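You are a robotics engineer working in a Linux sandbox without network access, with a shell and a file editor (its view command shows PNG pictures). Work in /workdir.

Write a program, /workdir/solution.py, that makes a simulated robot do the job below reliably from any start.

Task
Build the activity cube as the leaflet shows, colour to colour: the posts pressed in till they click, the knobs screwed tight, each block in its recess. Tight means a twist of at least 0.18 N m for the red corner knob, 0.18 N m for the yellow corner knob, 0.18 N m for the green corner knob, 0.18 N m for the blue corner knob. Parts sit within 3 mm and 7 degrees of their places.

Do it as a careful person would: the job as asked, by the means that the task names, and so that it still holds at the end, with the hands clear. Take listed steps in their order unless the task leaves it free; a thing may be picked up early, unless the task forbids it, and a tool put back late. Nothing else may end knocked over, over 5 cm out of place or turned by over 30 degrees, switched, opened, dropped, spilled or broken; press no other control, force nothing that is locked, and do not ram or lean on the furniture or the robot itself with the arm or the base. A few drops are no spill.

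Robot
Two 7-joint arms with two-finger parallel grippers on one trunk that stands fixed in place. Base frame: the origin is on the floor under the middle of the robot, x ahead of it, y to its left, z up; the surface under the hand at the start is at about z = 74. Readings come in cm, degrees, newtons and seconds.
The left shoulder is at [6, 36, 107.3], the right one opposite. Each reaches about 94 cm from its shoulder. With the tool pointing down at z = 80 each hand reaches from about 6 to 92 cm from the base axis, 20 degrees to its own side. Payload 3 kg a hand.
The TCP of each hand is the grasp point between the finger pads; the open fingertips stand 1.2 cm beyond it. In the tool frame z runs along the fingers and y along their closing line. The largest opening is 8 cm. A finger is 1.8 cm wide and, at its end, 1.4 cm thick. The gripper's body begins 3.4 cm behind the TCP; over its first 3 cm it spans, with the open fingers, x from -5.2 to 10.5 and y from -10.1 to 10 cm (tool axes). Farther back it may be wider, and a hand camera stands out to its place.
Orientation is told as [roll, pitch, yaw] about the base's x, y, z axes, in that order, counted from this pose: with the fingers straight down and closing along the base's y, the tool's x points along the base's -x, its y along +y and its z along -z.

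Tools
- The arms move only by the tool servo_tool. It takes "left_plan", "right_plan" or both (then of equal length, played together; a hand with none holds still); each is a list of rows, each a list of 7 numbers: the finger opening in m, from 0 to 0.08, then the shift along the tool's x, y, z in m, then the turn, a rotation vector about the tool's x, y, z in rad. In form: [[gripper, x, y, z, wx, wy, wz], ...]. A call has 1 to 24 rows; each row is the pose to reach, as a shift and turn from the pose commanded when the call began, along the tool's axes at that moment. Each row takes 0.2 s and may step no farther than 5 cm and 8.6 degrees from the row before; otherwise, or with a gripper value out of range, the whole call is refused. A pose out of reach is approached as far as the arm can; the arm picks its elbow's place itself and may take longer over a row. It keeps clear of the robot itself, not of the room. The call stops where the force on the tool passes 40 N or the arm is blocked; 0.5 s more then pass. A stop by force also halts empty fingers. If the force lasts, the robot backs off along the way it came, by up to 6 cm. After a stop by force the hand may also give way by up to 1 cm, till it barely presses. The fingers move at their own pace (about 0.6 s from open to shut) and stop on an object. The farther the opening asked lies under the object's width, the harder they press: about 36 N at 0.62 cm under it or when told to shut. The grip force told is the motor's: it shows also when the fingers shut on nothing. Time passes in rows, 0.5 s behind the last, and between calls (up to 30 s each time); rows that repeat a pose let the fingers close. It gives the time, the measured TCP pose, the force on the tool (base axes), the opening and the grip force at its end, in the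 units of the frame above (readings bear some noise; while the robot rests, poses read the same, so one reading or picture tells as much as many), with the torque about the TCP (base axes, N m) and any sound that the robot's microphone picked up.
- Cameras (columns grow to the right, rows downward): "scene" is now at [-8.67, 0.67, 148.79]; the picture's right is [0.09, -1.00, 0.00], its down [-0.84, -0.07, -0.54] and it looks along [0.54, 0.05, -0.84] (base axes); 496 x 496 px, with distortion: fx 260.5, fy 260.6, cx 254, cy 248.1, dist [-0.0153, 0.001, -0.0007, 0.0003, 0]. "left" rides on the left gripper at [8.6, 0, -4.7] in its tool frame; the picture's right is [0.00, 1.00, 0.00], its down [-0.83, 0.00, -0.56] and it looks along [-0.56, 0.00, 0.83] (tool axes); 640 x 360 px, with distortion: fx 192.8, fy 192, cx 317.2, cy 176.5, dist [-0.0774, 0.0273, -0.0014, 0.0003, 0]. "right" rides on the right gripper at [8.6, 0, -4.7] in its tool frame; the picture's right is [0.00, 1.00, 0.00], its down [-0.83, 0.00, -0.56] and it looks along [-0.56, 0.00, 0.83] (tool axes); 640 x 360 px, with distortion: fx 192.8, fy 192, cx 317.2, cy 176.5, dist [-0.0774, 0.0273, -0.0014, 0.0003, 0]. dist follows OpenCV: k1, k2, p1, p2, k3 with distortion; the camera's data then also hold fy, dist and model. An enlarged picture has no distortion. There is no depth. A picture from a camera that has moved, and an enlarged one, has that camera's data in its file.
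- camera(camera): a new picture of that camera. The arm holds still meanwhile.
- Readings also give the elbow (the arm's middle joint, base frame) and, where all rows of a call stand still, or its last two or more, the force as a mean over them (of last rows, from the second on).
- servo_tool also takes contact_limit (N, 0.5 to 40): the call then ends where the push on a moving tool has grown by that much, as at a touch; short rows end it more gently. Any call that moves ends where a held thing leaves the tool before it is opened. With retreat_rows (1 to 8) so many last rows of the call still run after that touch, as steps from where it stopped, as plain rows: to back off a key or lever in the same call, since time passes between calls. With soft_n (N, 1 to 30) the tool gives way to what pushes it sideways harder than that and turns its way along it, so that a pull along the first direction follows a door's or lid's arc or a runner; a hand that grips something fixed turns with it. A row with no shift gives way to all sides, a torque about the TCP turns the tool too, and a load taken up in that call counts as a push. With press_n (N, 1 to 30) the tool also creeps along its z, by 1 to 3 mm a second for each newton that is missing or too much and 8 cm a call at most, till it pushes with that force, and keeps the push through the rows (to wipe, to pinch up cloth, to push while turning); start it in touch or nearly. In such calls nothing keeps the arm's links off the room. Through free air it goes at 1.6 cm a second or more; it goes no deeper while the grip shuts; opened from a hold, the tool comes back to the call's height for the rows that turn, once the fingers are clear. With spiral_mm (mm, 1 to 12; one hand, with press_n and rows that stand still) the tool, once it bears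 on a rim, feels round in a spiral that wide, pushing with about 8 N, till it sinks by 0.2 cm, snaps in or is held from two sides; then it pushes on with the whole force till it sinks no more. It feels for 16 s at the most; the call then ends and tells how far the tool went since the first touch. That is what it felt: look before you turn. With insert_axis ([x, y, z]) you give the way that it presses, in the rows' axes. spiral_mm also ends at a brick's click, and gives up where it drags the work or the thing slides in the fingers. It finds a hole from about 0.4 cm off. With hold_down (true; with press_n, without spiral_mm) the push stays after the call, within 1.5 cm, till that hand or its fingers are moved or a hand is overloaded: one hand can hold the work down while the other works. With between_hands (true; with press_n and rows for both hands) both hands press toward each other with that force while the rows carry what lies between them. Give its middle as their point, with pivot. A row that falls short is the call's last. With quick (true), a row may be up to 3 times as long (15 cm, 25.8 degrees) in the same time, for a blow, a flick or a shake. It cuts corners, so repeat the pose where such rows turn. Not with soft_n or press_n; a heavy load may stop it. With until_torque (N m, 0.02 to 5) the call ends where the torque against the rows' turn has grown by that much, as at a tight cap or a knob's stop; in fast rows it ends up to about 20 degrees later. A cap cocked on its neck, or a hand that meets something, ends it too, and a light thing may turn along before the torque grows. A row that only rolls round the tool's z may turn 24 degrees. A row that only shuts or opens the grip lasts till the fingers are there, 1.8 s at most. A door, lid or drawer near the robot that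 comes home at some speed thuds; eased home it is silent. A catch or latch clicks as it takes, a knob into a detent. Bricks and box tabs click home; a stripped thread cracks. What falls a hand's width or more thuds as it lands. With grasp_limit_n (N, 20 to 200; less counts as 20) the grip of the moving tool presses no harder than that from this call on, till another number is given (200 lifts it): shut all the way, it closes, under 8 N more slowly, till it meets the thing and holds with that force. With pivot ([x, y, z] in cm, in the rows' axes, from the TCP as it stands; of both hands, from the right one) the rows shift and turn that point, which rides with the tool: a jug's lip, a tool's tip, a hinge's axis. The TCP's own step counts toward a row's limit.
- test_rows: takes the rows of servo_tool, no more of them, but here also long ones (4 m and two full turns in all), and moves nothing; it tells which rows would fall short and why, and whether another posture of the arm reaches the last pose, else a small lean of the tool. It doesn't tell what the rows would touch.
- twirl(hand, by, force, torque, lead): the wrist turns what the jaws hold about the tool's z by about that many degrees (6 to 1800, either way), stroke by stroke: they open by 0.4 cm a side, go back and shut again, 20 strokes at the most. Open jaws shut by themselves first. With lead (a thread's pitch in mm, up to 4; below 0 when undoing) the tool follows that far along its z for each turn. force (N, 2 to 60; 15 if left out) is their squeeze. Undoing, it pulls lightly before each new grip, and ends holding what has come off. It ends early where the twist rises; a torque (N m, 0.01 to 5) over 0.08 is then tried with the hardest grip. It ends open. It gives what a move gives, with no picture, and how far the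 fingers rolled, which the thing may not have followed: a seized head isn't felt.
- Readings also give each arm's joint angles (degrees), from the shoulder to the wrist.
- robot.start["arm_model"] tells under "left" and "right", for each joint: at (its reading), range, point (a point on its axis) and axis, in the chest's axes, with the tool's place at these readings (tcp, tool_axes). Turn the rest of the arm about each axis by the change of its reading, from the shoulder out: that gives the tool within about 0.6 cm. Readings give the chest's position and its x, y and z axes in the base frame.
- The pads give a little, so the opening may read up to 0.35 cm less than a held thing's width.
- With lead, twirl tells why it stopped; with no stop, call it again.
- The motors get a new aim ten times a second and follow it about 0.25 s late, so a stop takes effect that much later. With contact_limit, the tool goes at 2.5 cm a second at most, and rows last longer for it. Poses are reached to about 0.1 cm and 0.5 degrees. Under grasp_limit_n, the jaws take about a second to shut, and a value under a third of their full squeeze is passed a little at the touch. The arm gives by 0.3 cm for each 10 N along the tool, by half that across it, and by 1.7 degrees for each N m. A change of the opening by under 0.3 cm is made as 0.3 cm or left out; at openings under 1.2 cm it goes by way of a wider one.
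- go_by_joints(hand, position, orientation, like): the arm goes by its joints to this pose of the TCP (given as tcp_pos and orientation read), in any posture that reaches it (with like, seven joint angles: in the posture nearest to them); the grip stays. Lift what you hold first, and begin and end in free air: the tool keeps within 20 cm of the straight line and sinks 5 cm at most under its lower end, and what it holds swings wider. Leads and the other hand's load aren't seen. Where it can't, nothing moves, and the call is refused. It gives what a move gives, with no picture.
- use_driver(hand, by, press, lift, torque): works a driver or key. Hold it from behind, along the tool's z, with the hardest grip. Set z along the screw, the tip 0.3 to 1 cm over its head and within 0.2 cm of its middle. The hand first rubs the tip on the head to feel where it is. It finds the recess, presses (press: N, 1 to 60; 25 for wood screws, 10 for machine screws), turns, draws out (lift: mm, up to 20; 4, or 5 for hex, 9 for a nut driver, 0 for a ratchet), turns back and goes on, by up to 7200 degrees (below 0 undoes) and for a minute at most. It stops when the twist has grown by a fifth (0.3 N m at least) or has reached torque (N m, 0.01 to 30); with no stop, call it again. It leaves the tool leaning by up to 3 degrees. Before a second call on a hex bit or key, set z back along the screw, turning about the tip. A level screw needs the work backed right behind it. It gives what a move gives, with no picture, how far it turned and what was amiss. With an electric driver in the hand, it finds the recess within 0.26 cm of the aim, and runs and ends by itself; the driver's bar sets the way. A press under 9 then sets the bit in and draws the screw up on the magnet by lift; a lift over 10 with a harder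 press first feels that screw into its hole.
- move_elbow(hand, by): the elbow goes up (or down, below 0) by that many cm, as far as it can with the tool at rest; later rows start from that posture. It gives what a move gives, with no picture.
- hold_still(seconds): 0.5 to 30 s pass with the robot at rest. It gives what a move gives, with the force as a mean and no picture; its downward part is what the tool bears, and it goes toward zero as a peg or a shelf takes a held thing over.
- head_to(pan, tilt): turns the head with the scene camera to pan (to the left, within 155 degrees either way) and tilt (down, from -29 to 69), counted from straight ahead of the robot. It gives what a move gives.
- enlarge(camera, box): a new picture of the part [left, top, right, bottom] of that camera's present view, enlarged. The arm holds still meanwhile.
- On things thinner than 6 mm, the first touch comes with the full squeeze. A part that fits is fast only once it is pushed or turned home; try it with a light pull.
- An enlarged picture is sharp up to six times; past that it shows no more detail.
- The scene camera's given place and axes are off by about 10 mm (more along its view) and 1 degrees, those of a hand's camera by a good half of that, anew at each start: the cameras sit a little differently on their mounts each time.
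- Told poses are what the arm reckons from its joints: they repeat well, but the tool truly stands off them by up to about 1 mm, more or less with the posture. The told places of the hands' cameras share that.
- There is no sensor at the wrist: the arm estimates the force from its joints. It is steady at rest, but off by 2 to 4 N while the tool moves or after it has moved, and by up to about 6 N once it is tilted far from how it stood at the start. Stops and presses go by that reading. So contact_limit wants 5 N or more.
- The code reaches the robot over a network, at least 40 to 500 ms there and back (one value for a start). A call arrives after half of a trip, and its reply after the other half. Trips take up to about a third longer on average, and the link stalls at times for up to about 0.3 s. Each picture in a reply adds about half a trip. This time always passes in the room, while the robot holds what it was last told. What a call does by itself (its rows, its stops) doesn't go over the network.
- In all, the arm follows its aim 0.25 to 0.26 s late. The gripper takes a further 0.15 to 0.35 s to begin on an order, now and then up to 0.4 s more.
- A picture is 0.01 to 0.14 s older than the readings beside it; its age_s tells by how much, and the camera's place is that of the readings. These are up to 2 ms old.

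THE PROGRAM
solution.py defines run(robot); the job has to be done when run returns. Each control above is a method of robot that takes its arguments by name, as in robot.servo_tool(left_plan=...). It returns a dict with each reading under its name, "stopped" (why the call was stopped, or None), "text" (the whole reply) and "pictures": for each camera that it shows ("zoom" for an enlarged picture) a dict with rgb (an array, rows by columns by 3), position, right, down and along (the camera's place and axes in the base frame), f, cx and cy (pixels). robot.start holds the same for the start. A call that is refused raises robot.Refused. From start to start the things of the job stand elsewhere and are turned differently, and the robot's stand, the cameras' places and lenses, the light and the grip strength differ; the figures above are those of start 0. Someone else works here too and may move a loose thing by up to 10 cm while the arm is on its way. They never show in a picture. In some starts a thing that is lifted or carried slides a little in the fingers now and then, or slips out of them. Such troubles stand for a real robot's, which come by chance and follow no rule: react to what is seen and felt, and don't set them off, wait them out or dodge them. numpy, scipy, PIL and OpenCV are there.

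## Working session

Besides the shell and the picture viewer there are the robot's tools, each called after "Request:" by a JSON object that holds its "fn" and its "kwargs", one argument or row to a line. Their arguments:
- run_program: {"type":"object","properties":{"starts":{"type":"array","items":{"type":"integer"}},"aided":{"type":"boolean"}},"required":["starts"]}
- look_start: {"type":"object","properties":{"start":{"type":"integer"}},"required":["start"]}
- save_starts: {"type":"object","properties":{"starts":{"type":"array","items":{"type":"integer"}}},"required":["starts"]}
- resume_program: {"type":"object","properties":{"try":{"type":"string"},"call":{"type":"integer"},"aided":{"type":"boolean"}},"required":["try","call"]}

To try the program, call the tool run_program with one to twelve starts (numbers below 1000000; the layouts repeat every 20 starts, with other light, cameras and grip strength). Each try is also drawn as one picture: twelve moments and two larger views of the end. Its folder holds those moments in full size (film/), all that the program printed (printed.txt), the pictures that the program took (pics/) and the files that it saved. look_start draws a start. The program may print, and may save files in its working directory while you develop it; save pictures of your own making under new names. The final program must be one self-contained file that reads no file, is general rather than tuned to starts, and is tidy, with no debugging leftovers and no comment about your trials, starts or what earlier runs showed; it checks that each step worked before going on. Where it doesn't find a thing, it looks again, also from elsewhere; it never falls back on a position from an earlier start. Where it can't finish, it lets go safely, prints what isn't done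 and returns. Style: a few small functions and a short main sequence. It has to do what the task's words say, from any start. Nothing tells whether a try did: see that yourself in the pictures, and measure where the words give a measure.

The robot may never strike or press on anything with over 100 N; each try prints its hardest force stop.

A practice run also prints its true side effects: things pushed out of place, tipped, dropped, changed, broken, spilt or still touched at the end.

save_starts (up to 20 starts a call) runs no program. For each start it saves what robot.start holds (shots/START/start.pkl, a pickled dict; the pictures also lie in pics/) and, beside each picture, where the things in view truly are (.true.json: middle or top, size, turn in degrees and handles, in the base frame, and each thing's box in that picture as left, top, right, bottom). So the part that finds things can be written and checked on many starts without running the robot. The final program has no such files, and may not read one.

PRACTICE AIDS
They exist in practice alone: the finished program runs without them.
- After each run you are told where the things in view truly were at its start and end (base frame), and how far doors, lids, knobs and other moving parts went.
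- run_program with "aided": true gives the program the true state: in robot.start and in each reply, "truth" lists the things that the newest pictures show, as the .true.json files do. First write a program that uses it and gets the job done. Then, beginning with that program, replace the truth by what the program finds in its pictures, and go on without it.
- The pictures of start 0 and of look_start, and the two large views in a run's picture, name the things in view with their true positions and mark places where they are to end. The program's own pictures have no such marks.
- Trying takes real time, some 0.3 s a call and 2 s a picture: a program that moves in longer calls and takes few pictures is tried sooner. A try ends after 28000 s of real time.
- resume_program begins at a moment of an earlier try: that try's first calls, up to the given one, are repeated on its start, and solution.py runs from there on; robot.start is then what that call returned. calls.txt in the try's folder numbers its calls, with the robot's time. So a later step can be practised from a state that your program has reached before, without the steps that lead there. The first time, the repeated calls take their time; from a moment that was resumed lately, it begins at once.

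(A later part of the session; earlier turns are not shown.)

Request:
{"fn": "run_program", "kwargs": {
  "starts": [1,2,3,4,6,7,10,12],
  "aided": true
}}

```text
start 1: the program crashed; ended at 262 s after 203 calls; force stops 0; side effects: none; picture: runs/034_start1/film.png
truly, at the start (base frame, cm): cube base middle [55.0, 2.1, 75.0], turned -86.0 degrees; orange sun panel middle [56.8, -20.9, 78.6], turned -90.0 degrees; purple star panel middle [44.4, -20.9, 78.6], turned -90.0 degrees; teal raindrop panel middle [63.0, -20.9, 78.6], turned -90.0 degrees; pink heart panel middle [50.6, -20.9, 78.6], turned -90.0 degrees; cube lid middle [57.9, 29.0, 76.4], turned -90.0 degrees; red round block middle [44.0, 26.2, 75.9], turned -90.0 degrees; blue square block middle [44.0, 37.8, 75.9], turned -90.0 degrees; green triangle block middle [43.7, 32.5, 75.9], turned -60.0 degrees; yellow hexagon block middle [43.9, 20.4, 75.9], turned -90.0 degrees; red corner post middle [50.6, -31.4, 80.4], turned -90.0 degrees; red corner knob middle [56.8, -37.2, 75.4], turned -135.0 degrees; yellow corner post middle [63.0, -31.4, 80.4], turned -90.0 degrees; yellow corner knob middle [44.4, -37.2, 75.4], turned -135.0 degrees; green corner post middle [44.4, -31.4, 80.4], turned -90.0 degrees; green corner knob middle [63.0, -37.2, 75.4], turned -135.0 degrees
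truly, at the end (base frame, cm): cube base middle [55.0, 2.1, 75.0], turned -86.0 degrees; orange sun panel middle [56.8, -20.9, 78.6], turned -90.0 degrees; purple star panel middle [48.5, -11.2, 79.8], turned -81.0 degrees; teal raindrop panel middle [62.9, -20.7, 78.6], turned -90.0 degrees; pink heart panel middle [50.6, -20.9, 78.6], turned -90.0 degrees; cube lid middle [57.9, 29.0, 76.4], turned -90.0 degrees; red round block middle [44.0, 26.2, 75.9], turned -90.0 degrees; blue square block middle [44.0, 37.8, 75.9], turned -90.0 degrees; green triangle block middle [43.7, 32.5, 75.9], turned -60.0 degrees; yellow hexagon block middle [43.9, 20.4, 75.9], turned -90.0 degrees; red corner post middle [50.6, -31.4, 80.4], turned -90.0 degrees; red corner knob middle [56.8, -37.2, 75.4], turned -135.0 degrees; yellow corner post middle [65.7, -26.7, 76.9], turned -16.0 degrees; yellow corner knob middle [44.4, -37.2, 75.4], turned -135.0 degrees; green corner post middle [44.4, -31.4, 80.4], turned -90.0 degrees; green corner knob middle [63.0, -37.2, 75.4], turned -135.0 degrees
yellow post ([65.7, -26.8, 76.9], -17.0, 101, [74.3, 79.4])
yellow post it is not to be seen
purple panel ([48.5, -11.2, 79.8], -81.0, 6, [75.1, 84.6])
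cpu 15
Traceback (most recent call last):
  File "/workdir/drop2.py", line 39, in run
    def run(robot): dev.run(robot,main)
                    ~~~~~~~^^^^^^^^^^^^
  File "/workdir/dev.py", line 84, in run
    try: (main or C.run)(Counter(robot))
         ~~~~~~~~~~~~~~~^^^^^^^^^^^^^^^^
  File "/workdir/drop2.py", line 35, in main
    pose,share=rec.pose_of(s,p,cl,spots[0]); e['pose']=pose
               ~~~~~~~~~~~^^^^^^^^^^^^^^^^^
  File "/workdir/rec.py", line 74, in pose_of
    return max((C.fit(views, part.shape, rough, (1, 1, 1, 10, 10, 10), hidden)
  File "/workdir/rec.py", line 74, in <genexpr>
    return max((C.fit(views, part.shape, rough, (1, 1, 1, 10, 10, 10), hidden)
                ~~~~~^^^^^^^^^^^^^^^^^^^^^^^^^^^^^^^^^^^^^^^^^^^^^^^^^^^^^^^^^
  File "/workdir/dev.py", line 11, in g
    r=f(*a,**k); after(r,sys._getframe(1),*a,**k); return r
                 ~~~~~^^^^^^^^^^^^^^^^^^^^^^^^^^^
  File "/workdir/dev.py", line 30, in after_fit
    SEEN.append(dict(who=who,view=pack(view),shape=shape,guess=guess,pose=r[0],hidden=list(hidden),slack=slack,share=r[1],part=PART[0]))
                                  ~~~~^^^^^^
  File "/workdir/dev.py", line 35, in pack
    if not hasattr(v,'packed'): v.packed=dict(png=cv2.imencode('.jpg',v.raw,[cv2.IMWRITE_JPEG_QUALITY,97,cv2.IMWRITE_JPEG_SAMPLING_FACTOR,cv2.IMWRITE_JPEG_SAMPLING_FACTOR_444])[1],told=v.told,pose=v.pose,f=v.f,centre=v.centre,gain=v.gain)
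                                                                      ^^^^^
AttributeError: 'list' object has no attribute 'raw'

start 2: the program crashed; ended at 119 s after 106 calls; force stops 0; side effects: none; picture: runs/034_start2/film.png
truly, at the start (base frame, cm): cube base middle [55.4, 7.8, 75.0], turned -90.0 degrees; orange sun panel middle [57.5, -14.2, 78.6], turned -90.0 degrees; purple star panel middle [45.1, -14.2, 78.6], turned -90.0 degrees; teal raindrop panel middle [63.7, -14.2, 78.6], turned -90.0 degrees; pink heart panel middle [51.3, -14.2, 78.6], turned -90.0 degrees; cube lid middle [58.0, 34.3, 76.4], turned -90.0 degrees; red round block middle [44.1, 31.4, 75.9], turned -90.0 degrees; blue square block middle [44.1, 43.0, 75.9], turned -90.0 degrees; green triangle block middle [43.8, 37.7, 75.9], turned -60.0 degrees; yellow hexagon block middle [44.1, 25.6, 75.9], turned -90.0 degrees; red corner post middle [51.3, -24.7, 80.4], turned -90.0 degrees; red corner knob middle [57.5, -30.5, 75.4], turned -135.0 degrees; yellow corner post middle [63.7, -24.7, 80.4], turned -90.0 degrees; yellow corner knob middle [45.1, -30.5, 75.4], turned -135.0 degrees; green corner post middle [45.1, -24.7, 80.4], turned -90.0 degrees; green corner knob middle [63.7, -30.5, 75.4], turned -135.0 degrees
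truly, at the end (base frame, cm): cube base middle [55.4, 7.8, 75.0], turned -90.0 degrees; orange sun panel middle [57.5, -14.2, 78.6], turned -90.0 degrees; purple star panel middle [45.1, -14.2, 78.6], turned -90.0 degrees; teal raindrop panel middle [63.7, -14.2, 78.6], turned -90.0 degrees; pink heart panel middle [51.3, -14.2, 78.6], turned -90.0 degrees; cube lid middle [58.0, 34.3, 76.4], turned -90.0 degrees; red round block middle [44.1, 31.4, 75.9], turned -90.0 degrees; blue square block middle [44.1, 43.0, 75.9], turned -90.0 degrees; green triangle block middle [43.8, 37.7, 75.9], turned -60.0 degrees; yellow hexagon block middle [44.1, 25.6, 75.9], turned -90.0 degrees; red corner post middle [51.3, -24.7, 80.4], turned -90.0 degrees; red corner knob middle [57.5, -30.5, 75.4], turned -135.0 degrees; yellow corner post middle [60.7, -24.7, 80.5], turned -90.0 degrees; green corner post middle [45.1, -24.7, 80.4], turned -90.0 degrees; green corner knob middle [63.7, -30.5, 75.4], turned -135.0 degrees; blue corner post middle [56.9, -24.7, 80.5], turned -90.0 degrees
yellow post ([60.7, -24.7, 80.5], -90.0, 35, [74.9, 86.0])
cpu 8
Traceback (most recent call last):
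  File "/workdir/drop2.py", line 39, in run
    def run(robot): dev.run(robot,main)
                    ~~~~~~~^^^^^^^^^^^^
  File "/workdir/dev.py", line 84, in run
    try: (main or C.run)(Counter(robot))
         ~~~~~~~~~~~~~~~^^^^^^^^^^^^^^^^
  File "/workdir/drop2.py", line 35, in main
    pose,share=rec.pose_of(s,p,cl,spots[0]); e['pose']=pose
               ~~~~~~~~~~~^^^^^^^^^^^^^^^^^
  File "/workdir/rec.py", line 74, in pose_of
    return max((C.fit(views, part.shape, rough, (1, 1, 1, 10, 10, 10), hidden)
  File "/workdir/rec.py", line 74, in <genexpr>
    return max((C.fit(views, part.shape, rough, (1, 1, 1, 10, 10, 10), hidden)
                ~~~~~^^^^^^^^^^^^^^^^^^^^^^^^^^^^^^^^^^^^^^^^^^^^^^^^^^^^^^^^^
  File "/workdir/dev.py", line 11, in g
    r=f(*a,**k); after(r,sys._getframe(1),*a,**k); return r
                 ~~~~~^^^^^^^^^^^^^^^^^^^^^^^^^^^
  File "/workdir/dev.py", line 30, in after_fit
    SEEN.append(dict(who=who,view=pack(view),shape=shape,guess=guess,pose=r[0],hidden=list(hidden),slack=slack,share=r[1],part=PART[0]))
                                  ~~~~^^^^^^
  File "/workdir/dev.py", line 35, in pack
    if not hasattr(v,'packed'): v.packed=dict(png=cv2.imencode('.jpg',v.raw,[cv2.IMWRITE_JPEG_QUALITY,97,cv2.IMWRITE_JPEG_SAMPLING_FACTOR,cv2.IMWRITE_JPEG_SAMPLING_FACTOR_444])[1],told=v.told,pose=v.pose,f=v.f,centre=v.centre,gain=v.gain)
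                                                                      ^^^^^
AttributeError: 'list' object has no attribute 'raw'

start 3: the program crashed; ended at 192 s after 155 calls; force stops 0; side effects: none; picture: runs/034_start3/film.png
truly, at the start (base frame, cm): cube base middle [62.2, 3.8, 75.0], turned -91.0 degrees; orange sun panel middle [64.5, -21.3, 78.6], turned -90.0 degrees; purple star panel middle [52.1, -21.3, 78.6], turned -90.0 degrees; teal raindrop panel middle [70.7, -21.3, 78.6], turned -90.0 degrees; pink heart panel middle [58.3, -21.3, 78.6], turned -90.0 degrees; cube lid middle [64.8, 30.1, 76.4], turned -90.0 degrees; red round block middle [50.8, 27.3, 75.9], turned -90.0 degrees; blue square block middle [50.9, 38.9, 75.9], turned -90.0 degrees; green triangle block middle [50.6, 33.5, 75.9], turned -60.0 degrees; yellow hexagon block middle [50.8, 21.5, 75.9], turned -90.0 degrees; red corner post middle [58.3, -31.8, 80.4], turned -90.0 degrees; red corner knob middle [64.5, -37.6, 75.4], turned -135.0 degrees; yellow corner post middle [70.7, -31.8, 80.4], turned -90.0 degrees; yellow corner knob middle [52.1, -37.6, 75.4], turned -135.0 degrees; green corner post middle [52.1, -31.8, 80.4], turned -90.0 degrees; green corner knob middle [70.7, -37.6, 75.4], turned -135.0 degrees
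truly, at the end (base frame, cm): cube base middle [62.2, 3.8, 75.0], turned -91.0 degrees; orange sun panel middle [64.5, -21.1, 78.6], turned -90.0 degrees; purple star panel middle [52.1, -21.3, 78.6], turned -90.0 degrees; teal raindrop panel middle [70.7, -21.3, 78.6], turned -90.0 degrees; pink heart panel middle [58.4, -21.3, 78.6], turned -90.0 degrees; cube lid middle [64.8, 30.1, 76.4], turned -90.0 degrees; red round block middle [50.8, 27.3, 75.9], turned -90.0 degrees; blue square block middle [54.0, 34.0, 76.3], turned -156.0 degrees; green triangle block middle [50.1, 32.9, 75.9], turned -66.0 degrees; yellow hexagon block middle [50.8, 21.5, 75.9], turned -90.0 degrees; red corner post middle [67.8, -28.5, 75.5], turned 42.0 degrees; red corner knob middle [64.5, -37.6, 75.4], turned -135.0 degrees; yellow corner post middle [70.7, -31.8, 80.4], turned -90.0 degrees; yellow corner knob middle [52.1, -37.6, 75.4], turned -135.0 degrees; green corner post middle [52.1, -31.8, 80.4], turned -90.0 degrees; green corner knob middle [70.7, -37.6, 75.4], turned -135.0 degrees
red post ([67.8, -28.5, 75.5], 42.0, 90, [74.4, 76.6])
red post it is not to be seen
pink panel the place is out of reach
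blue block ([54.0, 34.0, 76.3], -156.0, 90, [74.4, 78.2])
cpu 8
Traceback (most recent call last):
  File "/workdir/drop2.py", line 39, in run
    def run(robot): dev.run(robot,main)
                    ~~~~~~~^^^^^^^^^^^^
  File "/workdir/dev.py", line 84, in run
    try: (main or C.run)(Counter(robot))
         ~~~~~~~~~~~~~~~^^^^^^^^^^^^^^^^
  File "/workdir/drop2.py", line 35, in main
    pose,share=rec.pose_of(s,p,cl,spots[0]); e['pose']=pose
               ~~~~~~~~~~~^^^^^^^^^^^^^^^^^
  File "/workdir/rec.py", line 74, in pose_of
    return max((C.fit(views, part.shape, rough, (1, 1, 1, 10, 10, 10), hidden)
  File "/workdir/rec.py", line 74, in <genexpr>
    return max((C.fit(views, part.shape, rough, (1, 1, 1, 10, 10, 10), hidden)
                ~~~~~^^^^^^^^^^^^^^^^^^^^^^^^^^^^^^^^^^^^^^^^^^^^^^^^^^^^^^^^^
  File "/workdir/dev.py", line 11, in g
    r=f(*a,**k); after(r,sys._getframe(1),*a,**k); return r
                 ~~~~~^^^^^^^^^^^^^^^^^^^^^^^^^^^
  File "/workdir/dev.py", line 30, in after_fit
    SEEN.append(dict(who=who,view=pack(view),shape=shape,guess=guess,pose=r[0],hidden=list(hidden),slack=slack,share=r[1],part=PART[0]))
                                  ~~~~^^^^^^
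  File "/workdir/dev.py", line 35, in pack
    if not hasattr(v,'packed'): v.packed=dict(png=cv2.imencode('.jpg',v.raw,[cv2.IMWRITE_JPEG_QUALITY,97,cv2.IMWRITE_JPEG_SAMPLING_FACTOR,cv2.IMWRITE_JPEG_SAMPLING_FACTOR_444])[1],told=v.told,pose=v.pose,f=v.f,centre=v.centre,gain=v.gain)
                                                                      ^^^^^
AttributeError: 'list' object has no attribute 'raw'

start 4: the program crashed; ended at 208 s after 169 calls; force stops 0; side effects: none; picture: runs/034_start4/film.png
truly, at the start (base frame, cm): cube base middle [59.0, -2.8, 75.0], turned -90.0 degrees; orange sun panel middle [60.2, -24.5, 78.6], turned -90.0 degrees; purple star panel middle [47.8, -24.6, 78.6], turned -90.0 degrees; teal raindrop panel middle [66.4, -24.5, 78.6], turned -90.0 degrees; pink heart panel middle [54.0, -24.6, 78.6], turned -90.0 degrees; cube lid middle [61.5, 26.3, 76.4], turned -94.0 degrees; red round block middle [47.4, 24.3, 75.9], turned -94.0 degrees; blue square block middle [48.2, 35.9, 75.9], turned -94.0 degrees; green triangle block middle [47.6, 30.6, 75.9], turned -64.0 degrees; yellow hexagon block middle [47.0, 18.5, 75.9], turned -94.0 degrees; red corner post middle [54.1, -35.1, 80.4], turned -90.0 degrees; red corner knob middle [60.3, -40.8, 75.4], turned -135.0 degrees; yellow corner post middle [66.5, -35.0, 80.4], turned -90.0 degrees; yellow corner knob middle [47.9, -40.9, 75.4], turned -135.0 degrees; green corner post middle [47.9, -35.1, 80.4], turned -90.0 degrees; green corner knob middle [66.5, -40.8, 75.4], turned -135.0 degrees
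truly, at the end (base frame, cm): cube base middle [59.0, -2.8, 75.0], turned -90.0 degrees; orange sun panel middle [60.1, -24.5, 78.6], turned -90.0 degrees; purple star panel middle [47.8, -24.6, 78.6], turned -90.0 degrees; teal raindrop panel middle [63.5, -23.3, 79.7], turned -90.0 degrees; pink heart panel middle [54.0, -24.6, 78.6], turned -90.0 degrees; cube lid middle [61.5, 26.3, 76.4], turned -94.0 degrees; red round block middle [47.4, 24.3, 75.9], turned -94.0 degrees; blue square block middle [48.2, 35.9, 75.9], turned -94.0 degrees; green triangle block middle [47.6, 30.6, 75.9], turned -64.0 degrees; yellow hexagon block middle [43.6, 7.9, 75.4], turned 98.0 degrees; red corner post middle [54.1, -35.0, 80.4], turned -88.0 degrees; red corner knob middle [60.3, -40.8, 75.4], turned -135.0 degrees; yellow corner post middle [66.5, -35.0, 80.4], turned -90.0 degrees; yellow corner knob middle [47.9, -40.9, 75.4], turned -135.0 degrees; green corner post middle [47.9, -35.1, 80.4], turned -90.0 degrees; green corner knob middle [66.5, -40.8, 75.4], turned -135.0 degrees
red post it slipped out of the fingers
teal panel ([63.5, -23.3, 79.7], -90.0, 48, [76.6, 82.7])
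teal panel it is not to be seen
yellow block ([43.6, 7.9, 75.4], 98.0, 90, [73.3, 77.6])
cpu 9
Traceback (most recent call last):
  File "/workdir/drop2.py", line 39, in run
    def run(robot): dev.run(robot,main)
                    ~~~~~~~^^^^^^^^^^^^
  File "/workdir/dev.py", line 84, in run
    try: (main or C.run)(Counter(robot))
         ~~~~~~~~~~~~~~~^^^^^^^^^^^^^^^^
  File "/workdir/drop2.py", line 35, in main
    pose,share=rec.pose_of(s,p,cl,spots[0]); e['pose']=pose
               ~~~~~~~~~~~^^^^^^^^^^^^^^^^^
  File "/workdir/rec.py", line 74, in pose_of
    return max((C.fit(views, part.shape, rough, (1, 1, 1, 10, 10, 10), hidden)
  File "/workdir/rec.py", line 74, in <genexpr>
    return max((C.fit(views, part.shape, rough, (1, 1, 1, 10, 10, 10), hidden)
                ~~~~~^^^^^^^^^^^^^^^^^^^^^^^^^^^^^^^^^^^^^^^^^^^^^^^^^^^^^^^^^
  File "/workdir/dev.py", line 11, in g
    r=f(*a,**k); after(r,sys._getframe(1),*a,**k); return r
                 ~~~~~^^^^^^^^^^^^^^^^^^^^^^^^^^^
  File "/workdir/dev.py", line 30, in after_fit
    SEEN.append(dict(who=who,view=pack(view),shape=shape,guess=guess,pose=r[0],hidden=list(hidden),slack=slack,share=r[1],part=PART[0]))
                                  ~~~~^^^^^^
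  File "/workdir/dev.py", line 35, in pack
    if not hasattr(v,'packed'): v.packed=dict(png=cv2.imencode('.jpg',v.raw,[cv2.IMWRITE_JPEG_QUALITY,97,cv2.IMWRITE_JPEG_SAMPLING_FACTOR,cv2.IMWRITE_JPEG_SAMPLING_FACTOR_444])[1],told=v.told,pose=v.pose,f=v.f,centre=v.centre,gain=v.gain)
                                                                      ^^^^^
AttributeError: 'list' object has no attribute 'raw'

start 6: the program crashed; ended at 138 s after 112 calls; force stops 0; side effects: none; picture: runs/034_start6/film.png
truly, at the start (base frame, cm): cube base middle [59.5, 0.6, 75.0], turned -84.0 degrees; orange sun panel middle [61.0, -24.8, 78.6], turned -90.0 degrees; purple star panel middle [48.6, -24.8, 78.6], turned -90.0 degrees; teal raindrop panel middle [67.2, -24.8, 78.6], turned -90.0 degrees; pink heart panel middle [54.8, -24.8, 78.6], turned -90.0 degrees; cube lid middle [61.5, 27.5, 76.4], turned -89.0 degrees; red round block middle [47.6, 24.3, 75.9], turned -89.0 degrees; blue square block middle [47.4, 35.9, 75.9], turned -89.0 degrees; green triangle block middle [47.2, 30.5, 75.9], turned -59.0 degrees; yellow hexagon block middle [47.7, 18.5, 75.9], turned -89.0 degrees; red corner post middle [54.8, -35.3, 80.4], turned -90.0 degrees; red corner knob middle [61.0, -41.1, 75.4], turned -135.0 degrees; yellow corner post middle [67.2, -35.3, 80.4], turned -90.0 degrees; yellow corner knob middle [48.6, -41.1, 75.4], turned -135.0 degrees; green corner post middle [48.6, -35.3, 80.4], turned -90.0 degrees; green corner knob middle [67.2, -41.1, 75.4], turned -135.0 degrees
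truly, at the end (base frame, cm): cube base middle [59.5, 0.6, 75.0], turned -84.0 degrees; orange sun panel middle [61.0, -24.8, 78.6], turned -90.0 degrees; purple star panel middle [48.6, -24.8, 78.6], turned -90.0 degrees; teal raindrop panel middle [67.2, -24.8, 78.6], turned -90.0 degrees; pink heart panel middle [54.8, -24.8, 78.6], turned -90.0 degrees; cube lid middle [61.5, 27.5, 76.4], turned -89.0 degrees; red round block middle [47.6, 24.3, 75.9], turned -89.0 degrees; blue square block middle [47.4, 35.9, 75.9], turned -89.0 degrees; green triangle block middle [47.2, 30.5, 75.9], turned -59.0 degrees; yellow hexagon block middle [47.7, 18.5, 75.9], turned -89.0 degrees; red corner post middle [54.8, -35.3, 80.4], turned -90.0 degrees; red corner knob middle [61.0, -41.1, 75.4], turned -135.0 degrees; yellow corner post middle [57.0, -12.5, 75.1], turned -106.0 degrees; yellow corner knob middle [48.6, -41.1, 75.4], turned -135.0 degrees; green corner post middle [48.6, -35.3, 80.4], turned -90.0 degrees; green corner knob middle [67.2, -41.1, 75.4], turned -135.0 degrees
yellow post ([57.0, -12.5, 75.1], -106.0, 90, [74.0, 76.2])
cpu 8
Traceback (most recent call last):
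  File "/workdir/drop2.py", line 39, in run
    def run(robot): dev.run(robot,main)
                    ~~~~~~~^^^^^^^^^^^^
  File "/workdir/dev.py", line 84, in run
    try: (main or C.run)(Counter(robot))
         ~~~~~~~~~~~~~~~^^^^^^^^^^^^^^^^
  File "/workdir/drop2.py", line 35, in main
    pose,share=rec.pose_of(s,p,cl,spots[0]); e['pose']=pose
               ~~~~~~~~~~~^^^^^^^^^^^^^^^^^
  File "/workdir/rec.py", line 74, in pose_of
    return max((C.fit(views, part.shape, rough, (1, 1, 1, 10, 10, 10), hidden)
  File "/workdir/rec.py", line 74, in <genexpr>
    return max((C.fit(views, part.shape, rough, (1, 1, 1, 10, 10, 10), hidden)
                ~~~~~^^^^^^^^^^^^^^^^^^^^^^^^^^^^^^^^^^^^^^^^^^^^^^^^^^^^^^^^^
  File "/workdir/dev.py", line 11, in g
    r=f(*a,**k); after(r,sys._getframe(1),*a,**k); return r
                 ~~~~~^^^^^^^^^^^^^^^^^^^^^^^^^^^
  File "/workdir/dev.py", line 30, in after_fit
    SEEN.append(dict(who=who,view=pack(view),shape=shape,guess=guess,pose=r[0],hidden=list(hidden),slack=slack,share=r[1],part=PART[0]))
                                  ~~~~^^^^^^
  File "/workdir/dev.py", line 35, in pack
    if not hasattr(v,'packed'): v.packed=dict(png=cv2.imencode('.jpg',v.raw,[cv2.IMWRITE_JPEG_QUALITY,97,cv2.IMWRITE_JPEG_SAMPLING_FACTOR,cv2.IMWRITE_JPEG_SAMPLING_FACTOR_444])[1],told=v.told,pose=v.pose,f=v.f,centre=v.centre,gain=v.gain)
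                                                                      ^^^^^
AttributeError: 'list' object has no attribute 'raw'

start 7: the program crashed; ended at 144 s after 114 calls; force stops 0; side effects: none; picture: runs/034_start7/film.png
truly, at the start (base frame, cm): cube base middle [60.6, 3.3, 75.0], turned -66.0 degrees; orange sun panel middle [64.6, -21.3, 78.6], turned -90.0 degrees; purple star panel middle [52.2, -21.3, 78.6], turned -90.0 degrees; teal raindrop panel middle [70.8, -21.3, 78.6], turned -90.0 degrees; pink heart panel middle [58.4, -21.3, 78.6], turned -90.0 degrees; cube lid middle [64.9, 30.7, 76.4], turned -92.0 degrees; red round block middle [50.9, 28.1, 75.9], turned -92.0 degrees; blue square block middle [51.2, 39.7, 75.9], turned -92.0 degrees; green triangle block middle [50.8, 34.4, 75.9], turned -62.0 degrees; yellow hexagon block middle [50.7, 22.3, 75.9], turned -92.0 degrees; red corner post middle [58.4, -31.8, 80.4], turned -90.0 degrees; red corner knob middle [64.6, -37.6, 75.4], turned -135.0 degrees; yellow corner post middle [70.8, -31.8, 80.4], turned -90.0 degrees; yellow corner knob middle [52.2, -37.6, 75.4], turned -135.0 degrees; green corner post middle [52.2, -31.8, 80.4], turned -90.0 degrees; green corner knob middle [70.8, -37.6, 75.4], turned -135.0 degrees
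truly, at the end (base frame, cm): cube base middle [60.6, 3.3, 75.0], turned -66.0 degrees; orange sun panel middle [64.6, -21.3, 78.6], turned -90.0 degrees; purple star panel middle [52.2, -21.3, 78.6], turned -90.0 degrees; teal raindrop panel middle [70.8, -21.3, 78.6], turned -90.0 degrees; pink heart panel middle [58.4, -21.3, 78.6], turned -90.0 degrees; cube lid middle [64.9, 30.7, 76.4], turned -92.0 degrees; red round block middle [50.9, 28.1, 75.9], turned -92.0 degrees; blue square block middle [51.2, 39.7, 75.9], turned -92.0 degrees; green triangle block middle [50.8, 34.4, 75.9], turned -62.0 degrees; yellow hexagon block middle [50.7, 22.3, 75.9], turned -92.0 degrees; red corner post middle [58.4, -31.8, 80.4], turned -90.0 degrees; red corner knob middle [64.6, -37.6, 75.4], turned -135.0 degrees; yellow corner post middle [70.8, -31.8, 80.4], turned -90.0 degrees; yellow corner knob middle [50.4, -37.8, 75.4], turned -138.0 degrees; green corner post middle [56.2, -42.7, 76.1], turned 166.0 degrees; green corner knob middle [70.8, -37.6, 75.4], turned -135.0 degrees
green post ([56.2, -42.7, 76.1], 166.0, 104, [73.4, 78.8])
cpu 8
Traceback (most recent call last):
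  File "/workdir/drop2.py", line 39, in run
    def run(robot): dev.run(robot,main)
                    ~~~~~~~^^^^^^^^^^^^
  File "/workdir/dev.py", line 84, in run
    try: (main or C.run)(Counter(robot))
         ~~~~~~~~~~~~~~~^^^^^^^^^^^^^^^^
  File "/workdir/drop2.py", line 35, in main
    pose,share=rec.pose_of(s,p,cl,spots[0]); e['pose']=pose
               ~~~~~~~~~~~^^^^^^^^^^^^^^^^^
  File "/workdir/rec.py", line 74, in pose_of
    return max((C.fit(views, part.shape, rough, (1, 1, 1, 10, 10, 10), hidden)
  File "/workdir/rec.py", line 74, in <genexpr>
    return max((C.fit(views, part.shape, rough, (1, 1, 1, 10, 10, 10), hidden)
                ~~~~~^^^^^^^^^^^^^^^^^^^^^^^^^^^^^^^^^^^^^^^^^^^^^^^^^^^^^^^^^
  File "/workdir/dev.py", line 11, in g
    r=f(*a,**k); after(r,sys._getframe(1),*a,**k); return r
                 ~~~~~^^^^^^^^^^^^^^^^^^^^^^^^^^^
  File "/workdir/dev.py", line 30, in after_fit
    SEEN.append(dict(who=who,view=pack(view),shape=shape,guess=guess,pose=r[0],hidden=list(hidden),slack=slack,share=r[1],part=PART[0]))
                                  ~~~~^^^^^^
  File "/workdir/dev.py", line 35, in pack
    if not hasattr(v,'packed'): v.packed=dict(png=cv2.imencode('.jpg',v.raw,[cv2.IMWRITE_JPEG_QUALITY,97,cv2.IMWRITE_JPEG_SAMPLING_FACTOR,cv2.IMWRITE_JPEG_SAMPLING_FACTOR_444])[1],told=v.told,pose=v.pose,f=v.f,centre=v.centre,gain=v.gain)
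                                                                      ^^^^^
AttributeError: 'list' object has no attribute 'raw'

start 10: the program crashed; ended at 148 s after 109 calls; force stops 0; side effects: none; picture: runs/034_start10/film.png
truly, at the start (base frame, cm): cube base middle [62.5, 0.7, 75.0], turned -90.0 degrees; orange sun panel middle [64.6, -21.3, 78.6], turned -90.0 degrees; purple star panel middle [52.2, -21.3, 78.6], turned -90.0 degrees; teal raindrop panel middle [70.8, -21.3, 78.6], turned -90.0 degrees; pink heart panel middle [58.4, -21.3, 78.6], turned -90.0 degrees; cube lid middle [65.0, 27.2, 76.4], turned -90.0 degrees; red round block middle [51.1, 24.3, 75.9], turned -90.0 degrees; blue square block middle [51.1, 35.9, 75.9], turned -90.0 degrees; green triangle block middle [50.9, 30.6, 75.9], turned -60.0 degrees; yellow hexagon block middle [51.1, 18.5, 75.9], turned -90.0 degrees; red corner post middle [58.4, -31.8, 80.4], turned -90.0 degrees; red corner knob middle [64.6, -37.6, 75.4], turned -135.0 degrees; yellow corner post middle [70.8, -31.8, 80.4], turned -90.0 degrees; yellow corner knob middle [52.2, -37.6, 75.4], turned -135.0 degrees; green corner post middle [52.2, -31.8, 80.4], turned -90.0 degrees; green corner knob middle [70.8, -37.6, 75.4], turned -135.0 degrees
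truly, at the end (base frame, cm): cube base middle [62.5, 0.7, 75.0], turned -90.0 degrees; orange sun panel middle [64.6, -21.3, 78.6], turned -90.0 degrees; purple star panel middle [52.2, -21.3, 78.6], turned -90.0 degrees; teal raindrop panel middle [70.8, -21.3, 78.6], turned -90.0 degrees; pink heart panel middle [58.4, -21.3, 78.6], turned -90.0 degrees; cube lid middle [65.0, 27.2, 76.4], turned -90.0 degrees; red round block middle [51.1, 24.3, 75.9], turned -90.0 degrees; blue square block middle [51.1, 35.9, 75.9], turned -90.0 degrees; green triangle block middle [50.9, 30.6, 75.9], turned -60.0 degrees; yellow hexagon block middle [51.1, 18.5, 75.9], turned -90.0 degrees; red corner post middle [58.4, -31.8, 80.4], turned -90.0 degrees; red corner knob middle [64.6, -37.6, 75.4], turned -135.0 degrees; yellow corner post middle [70.8, -31.8, 80.4], turned -90.0 degrees; yellow corner knob middle [52.2, -37.6, 75.4], turned -135.0 degrees; green corner post middle [45.6, -26.4, 76.0], turned -180.0 degrees; green corner knob middle [70.8, -37.6, 75.4], turned -135.0 degrees
green post ([45.6, -26.4, 76.0], -180.0, 100, [73.6, 78.3])
cpu 8
Traceback (most recent call last):
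  File "/workdir/drop2.py", line 39, in run
    def run(robot): dev.run(robot,main)
                    ~~~~~~~^^^^^^^^^^^^
  File "/workdir/dev.py", line 84, in run
    try: (main or C.run)(Counter(robot))
         ~~~~~~~~~~~~~~~^^^^^^^^^^^^^^^^
  File "/workdir/drop2.py", line 35, in main
    pose,share=rec.pose_of(s,p,cl,spots[0]); e['pose']=pose
               ~~~~~~~~~~~^^^^^^^^^^^^^^^^^
  File "/workdir/rec.py", line 74, in pose_of
    return max((C.fit(views, part.shape, rough, (1, 1, 1, 10, 10, 10), hidden)
  File "/workdir/rec.py", line 74, in <genexpr>
    return max((C.fit(views, part.shape, rough, (1, 1, 1, 10, 10, 10), hidden)
                ~~~~~^^^^^^^^^^^^^^^^^^^^^^^^^^^^^^^^^^^^^^^^^^^^^^^^^^^^^^^^^
  File "/workdir/dev.py", line 11, in g
    r=f(*a,**k); after(r,sys._getframe(1),*a,**k); return r
                 ~~~~~^^^^^^^^^^^^^^^^^^^^^^^^^^^
  File "/workdir/dev.py", line 30, in after_fit
    SEEN.append(dict(who=who,view=pack(view),shape=shape,guess=guess,pose=r[0],hidden=list(hidden),slack=slack,share=r[1],part=PART[0]))
                                  ~~~~^^^^^^
  File "/workdir/dev.py", line 35, in pack
    if not hasattr(v,'packed'): v.packed=dict(png=cv2.imencode('.jpg',v.raw,[cv2.IMWRITE_JPEG_QUALITY,97,cv2.IMWRITE_JPEG_SAMPLING_FACTOR,cv2.IMWRITE_JPEG_SAMPLING_FACTOR_444])[1],told=v.told,pose=v.pose,f=v.f,centre=v.centre,gain=v.gain)
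                                                                      ^^^^^
AttributeError: 'list' object has no attribute 'raw'

start 12: the program crashed; ended at 116 s after 121 calls; force stops 0; side effects: none; picture: runs/034_start12/film.png
truly, at the start (base frame, cm): cube base middle [51.9, -2.8, 75.0], turned -90.0 degrees; orange sun panel middle [53.9, -24.8, 78.6], turned -90.0 degrees; purple star panel middle [41.5, -24.8, 78.6], turned -90.0 degrees; teal raindrop panel middle [60.1, -24.8, 78.6], turned -90.0 degrees; pink heart panel middle [47.7, -24.8, 78.6], turned -90.0 degrees; cube lid middle [54.4, 23.7, 76.4], turned -90.0 degrees; red round block middle [40.5, 20.8, 75.9], turned -90.0 degrees; blue square block middle [40.5, 32.4, 75.9], turned -90.0 degrees; green triangle block middle [40.3, 27.1, 75.9], turned -60.0 degrees; yellow hexagon block middle [40.5, 15.0, 75.9], turned -90.0 degrees; red corner post middle [47.7, -35.3, 80.4], turned -90.0 degrees; red corner knob middle [53.9, -41.1, 75.4], turned -135.0 degrees; yellow corner post middle [60.1, -35.3, 80.4], turned -90.0 degrees; yellow corner knob middle [41.5, -41.1, 75.4], turned -135.0 degrees; green corner post middle [41.5, -35.3, 80.4], turned -90.0 degrees; green corner knob middle [60.1, -41.1, 75.4], turned -135.0 degrees
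truly, at the end (base frame, cm): cube base middle [51.9, -2.8, 75.0], turned -90.0 degrees; orange sun panel middle [53.9, -24.8, 78.6], turned -90.0 degrees; purple star panel middle [41.5, -24.8, 78.6], turned -90.0 degrees; teal raindrop panel middle [60.1, -24.8, 78.6], turned -90.0 degrees; pink heart panel middle [47.7, -24.8, 78.6], turned -90.0 degrees; cube lid middle [54.4, 23.7, 76.4], turned -90.0 degrees; red round block middle [40.5, 20.8, 75.9], turned -90.0 degrees; blue square block middle [40.5, 32.4, 75.9], turned -90.0 degrees; green triangle block middle [40.3, 27.1, 75.9], turned -60.0 degrees; yellow hexagon block middle [40.5, 15.0, 75.9], turned -90.0 degrees; red corner post middle [47.8, -35.3, 80.4], turned -90.0 degrees; red corner knob middle [53.9, -41.1, 75.4], turned -135.0 degrees; yellow corner post middle [60.1, -35.3, 80.4], turned -90.0 degrees; yellow corner knob middle [41.5, -41.1, 75.4], turned -135.0 degrees; green corner post middle [41.5, -35.3, 80.4], turned -90.0 degrees; green corner knob middle [60.1, -41.1, 75.4], turned -135.0 degrees
red post ([47.8, -35.3, 80.4], -90.0, 0, [74.4, 86.5])
cpu 9
Traceback (most recent call last):
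  File "/workdir/drop2.py", line 39, in run
    def run(robot): dev.run(robot,main)
                    ~~~~~~~^^^^^^^^^^^^
  File "/workdir/dev.py", line 84, in run
    try: (main or C.run)(Counter(robot))
         ~~~~~~~~~~~~~~~^^^^^^^^^^^^^^^^
  File "/workdir/drop2.py", line 35, in main
    pose,share=rec.pose_of(s,p,cl,spots[0]); e['pose']=pose
               ~~~~~~~~~~~^^^^^^^^^^^^^^^^^
  File "/workdir/rec.py", line 74, in pose_of
    return max((C.fit(views, part.shape, rough, (1, 1, 1, 10, 10, 10), hidden)
  File "/workdir/rec.py", line 74, in <genexpr>
    return max((C.fit(views, part.shape, rough, (1, 1, 1, 10, 10, 10), hidden)
                ~~~~~^^^^^^^^^^^^^^^^^^^^^^^^^^^^^^^^^^^^^^^^^^^^^^^^^^^^^^^^^
  File "/workdir/dev.py", line 11, in g
    r=f(*a,**k); after(r,sys._getframe(1),*a,**k); return r
                 ~~~~~^^^^^^^^^^^^^^^^^^^^^^^^^^^
  File "/workdir/dev.py", line 30, in after_fit
    SEEN.append(dict(who=who,view=pack(view),shape=shape,guess=guess,pose=r[0],hidden=list(hidden),slack=slack,share=r[1],part=PART[0]))
                                  ~~~~^^^^^^
  File "/workdir/dev.py", line 35, in pack
    if not hasattr(v,'packed'): v.packed=dict(png=cv2.imencode('.jpg',v.raw,[cv2.IMWRITE_JPEG_QUALITY,97,cv2.IMWRITE_JPEG_SAMPLING_FACTOR,cv2.IMWRITE_JPEG_SAMPLING_FACTOR_444])[1],told=v.told,pose=v.pose,f=v.f,centre=v.centre,gain=v.gain)
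                                                                      ^^^^^
AttributeError: 'list' object has no attribute 'raw'
```

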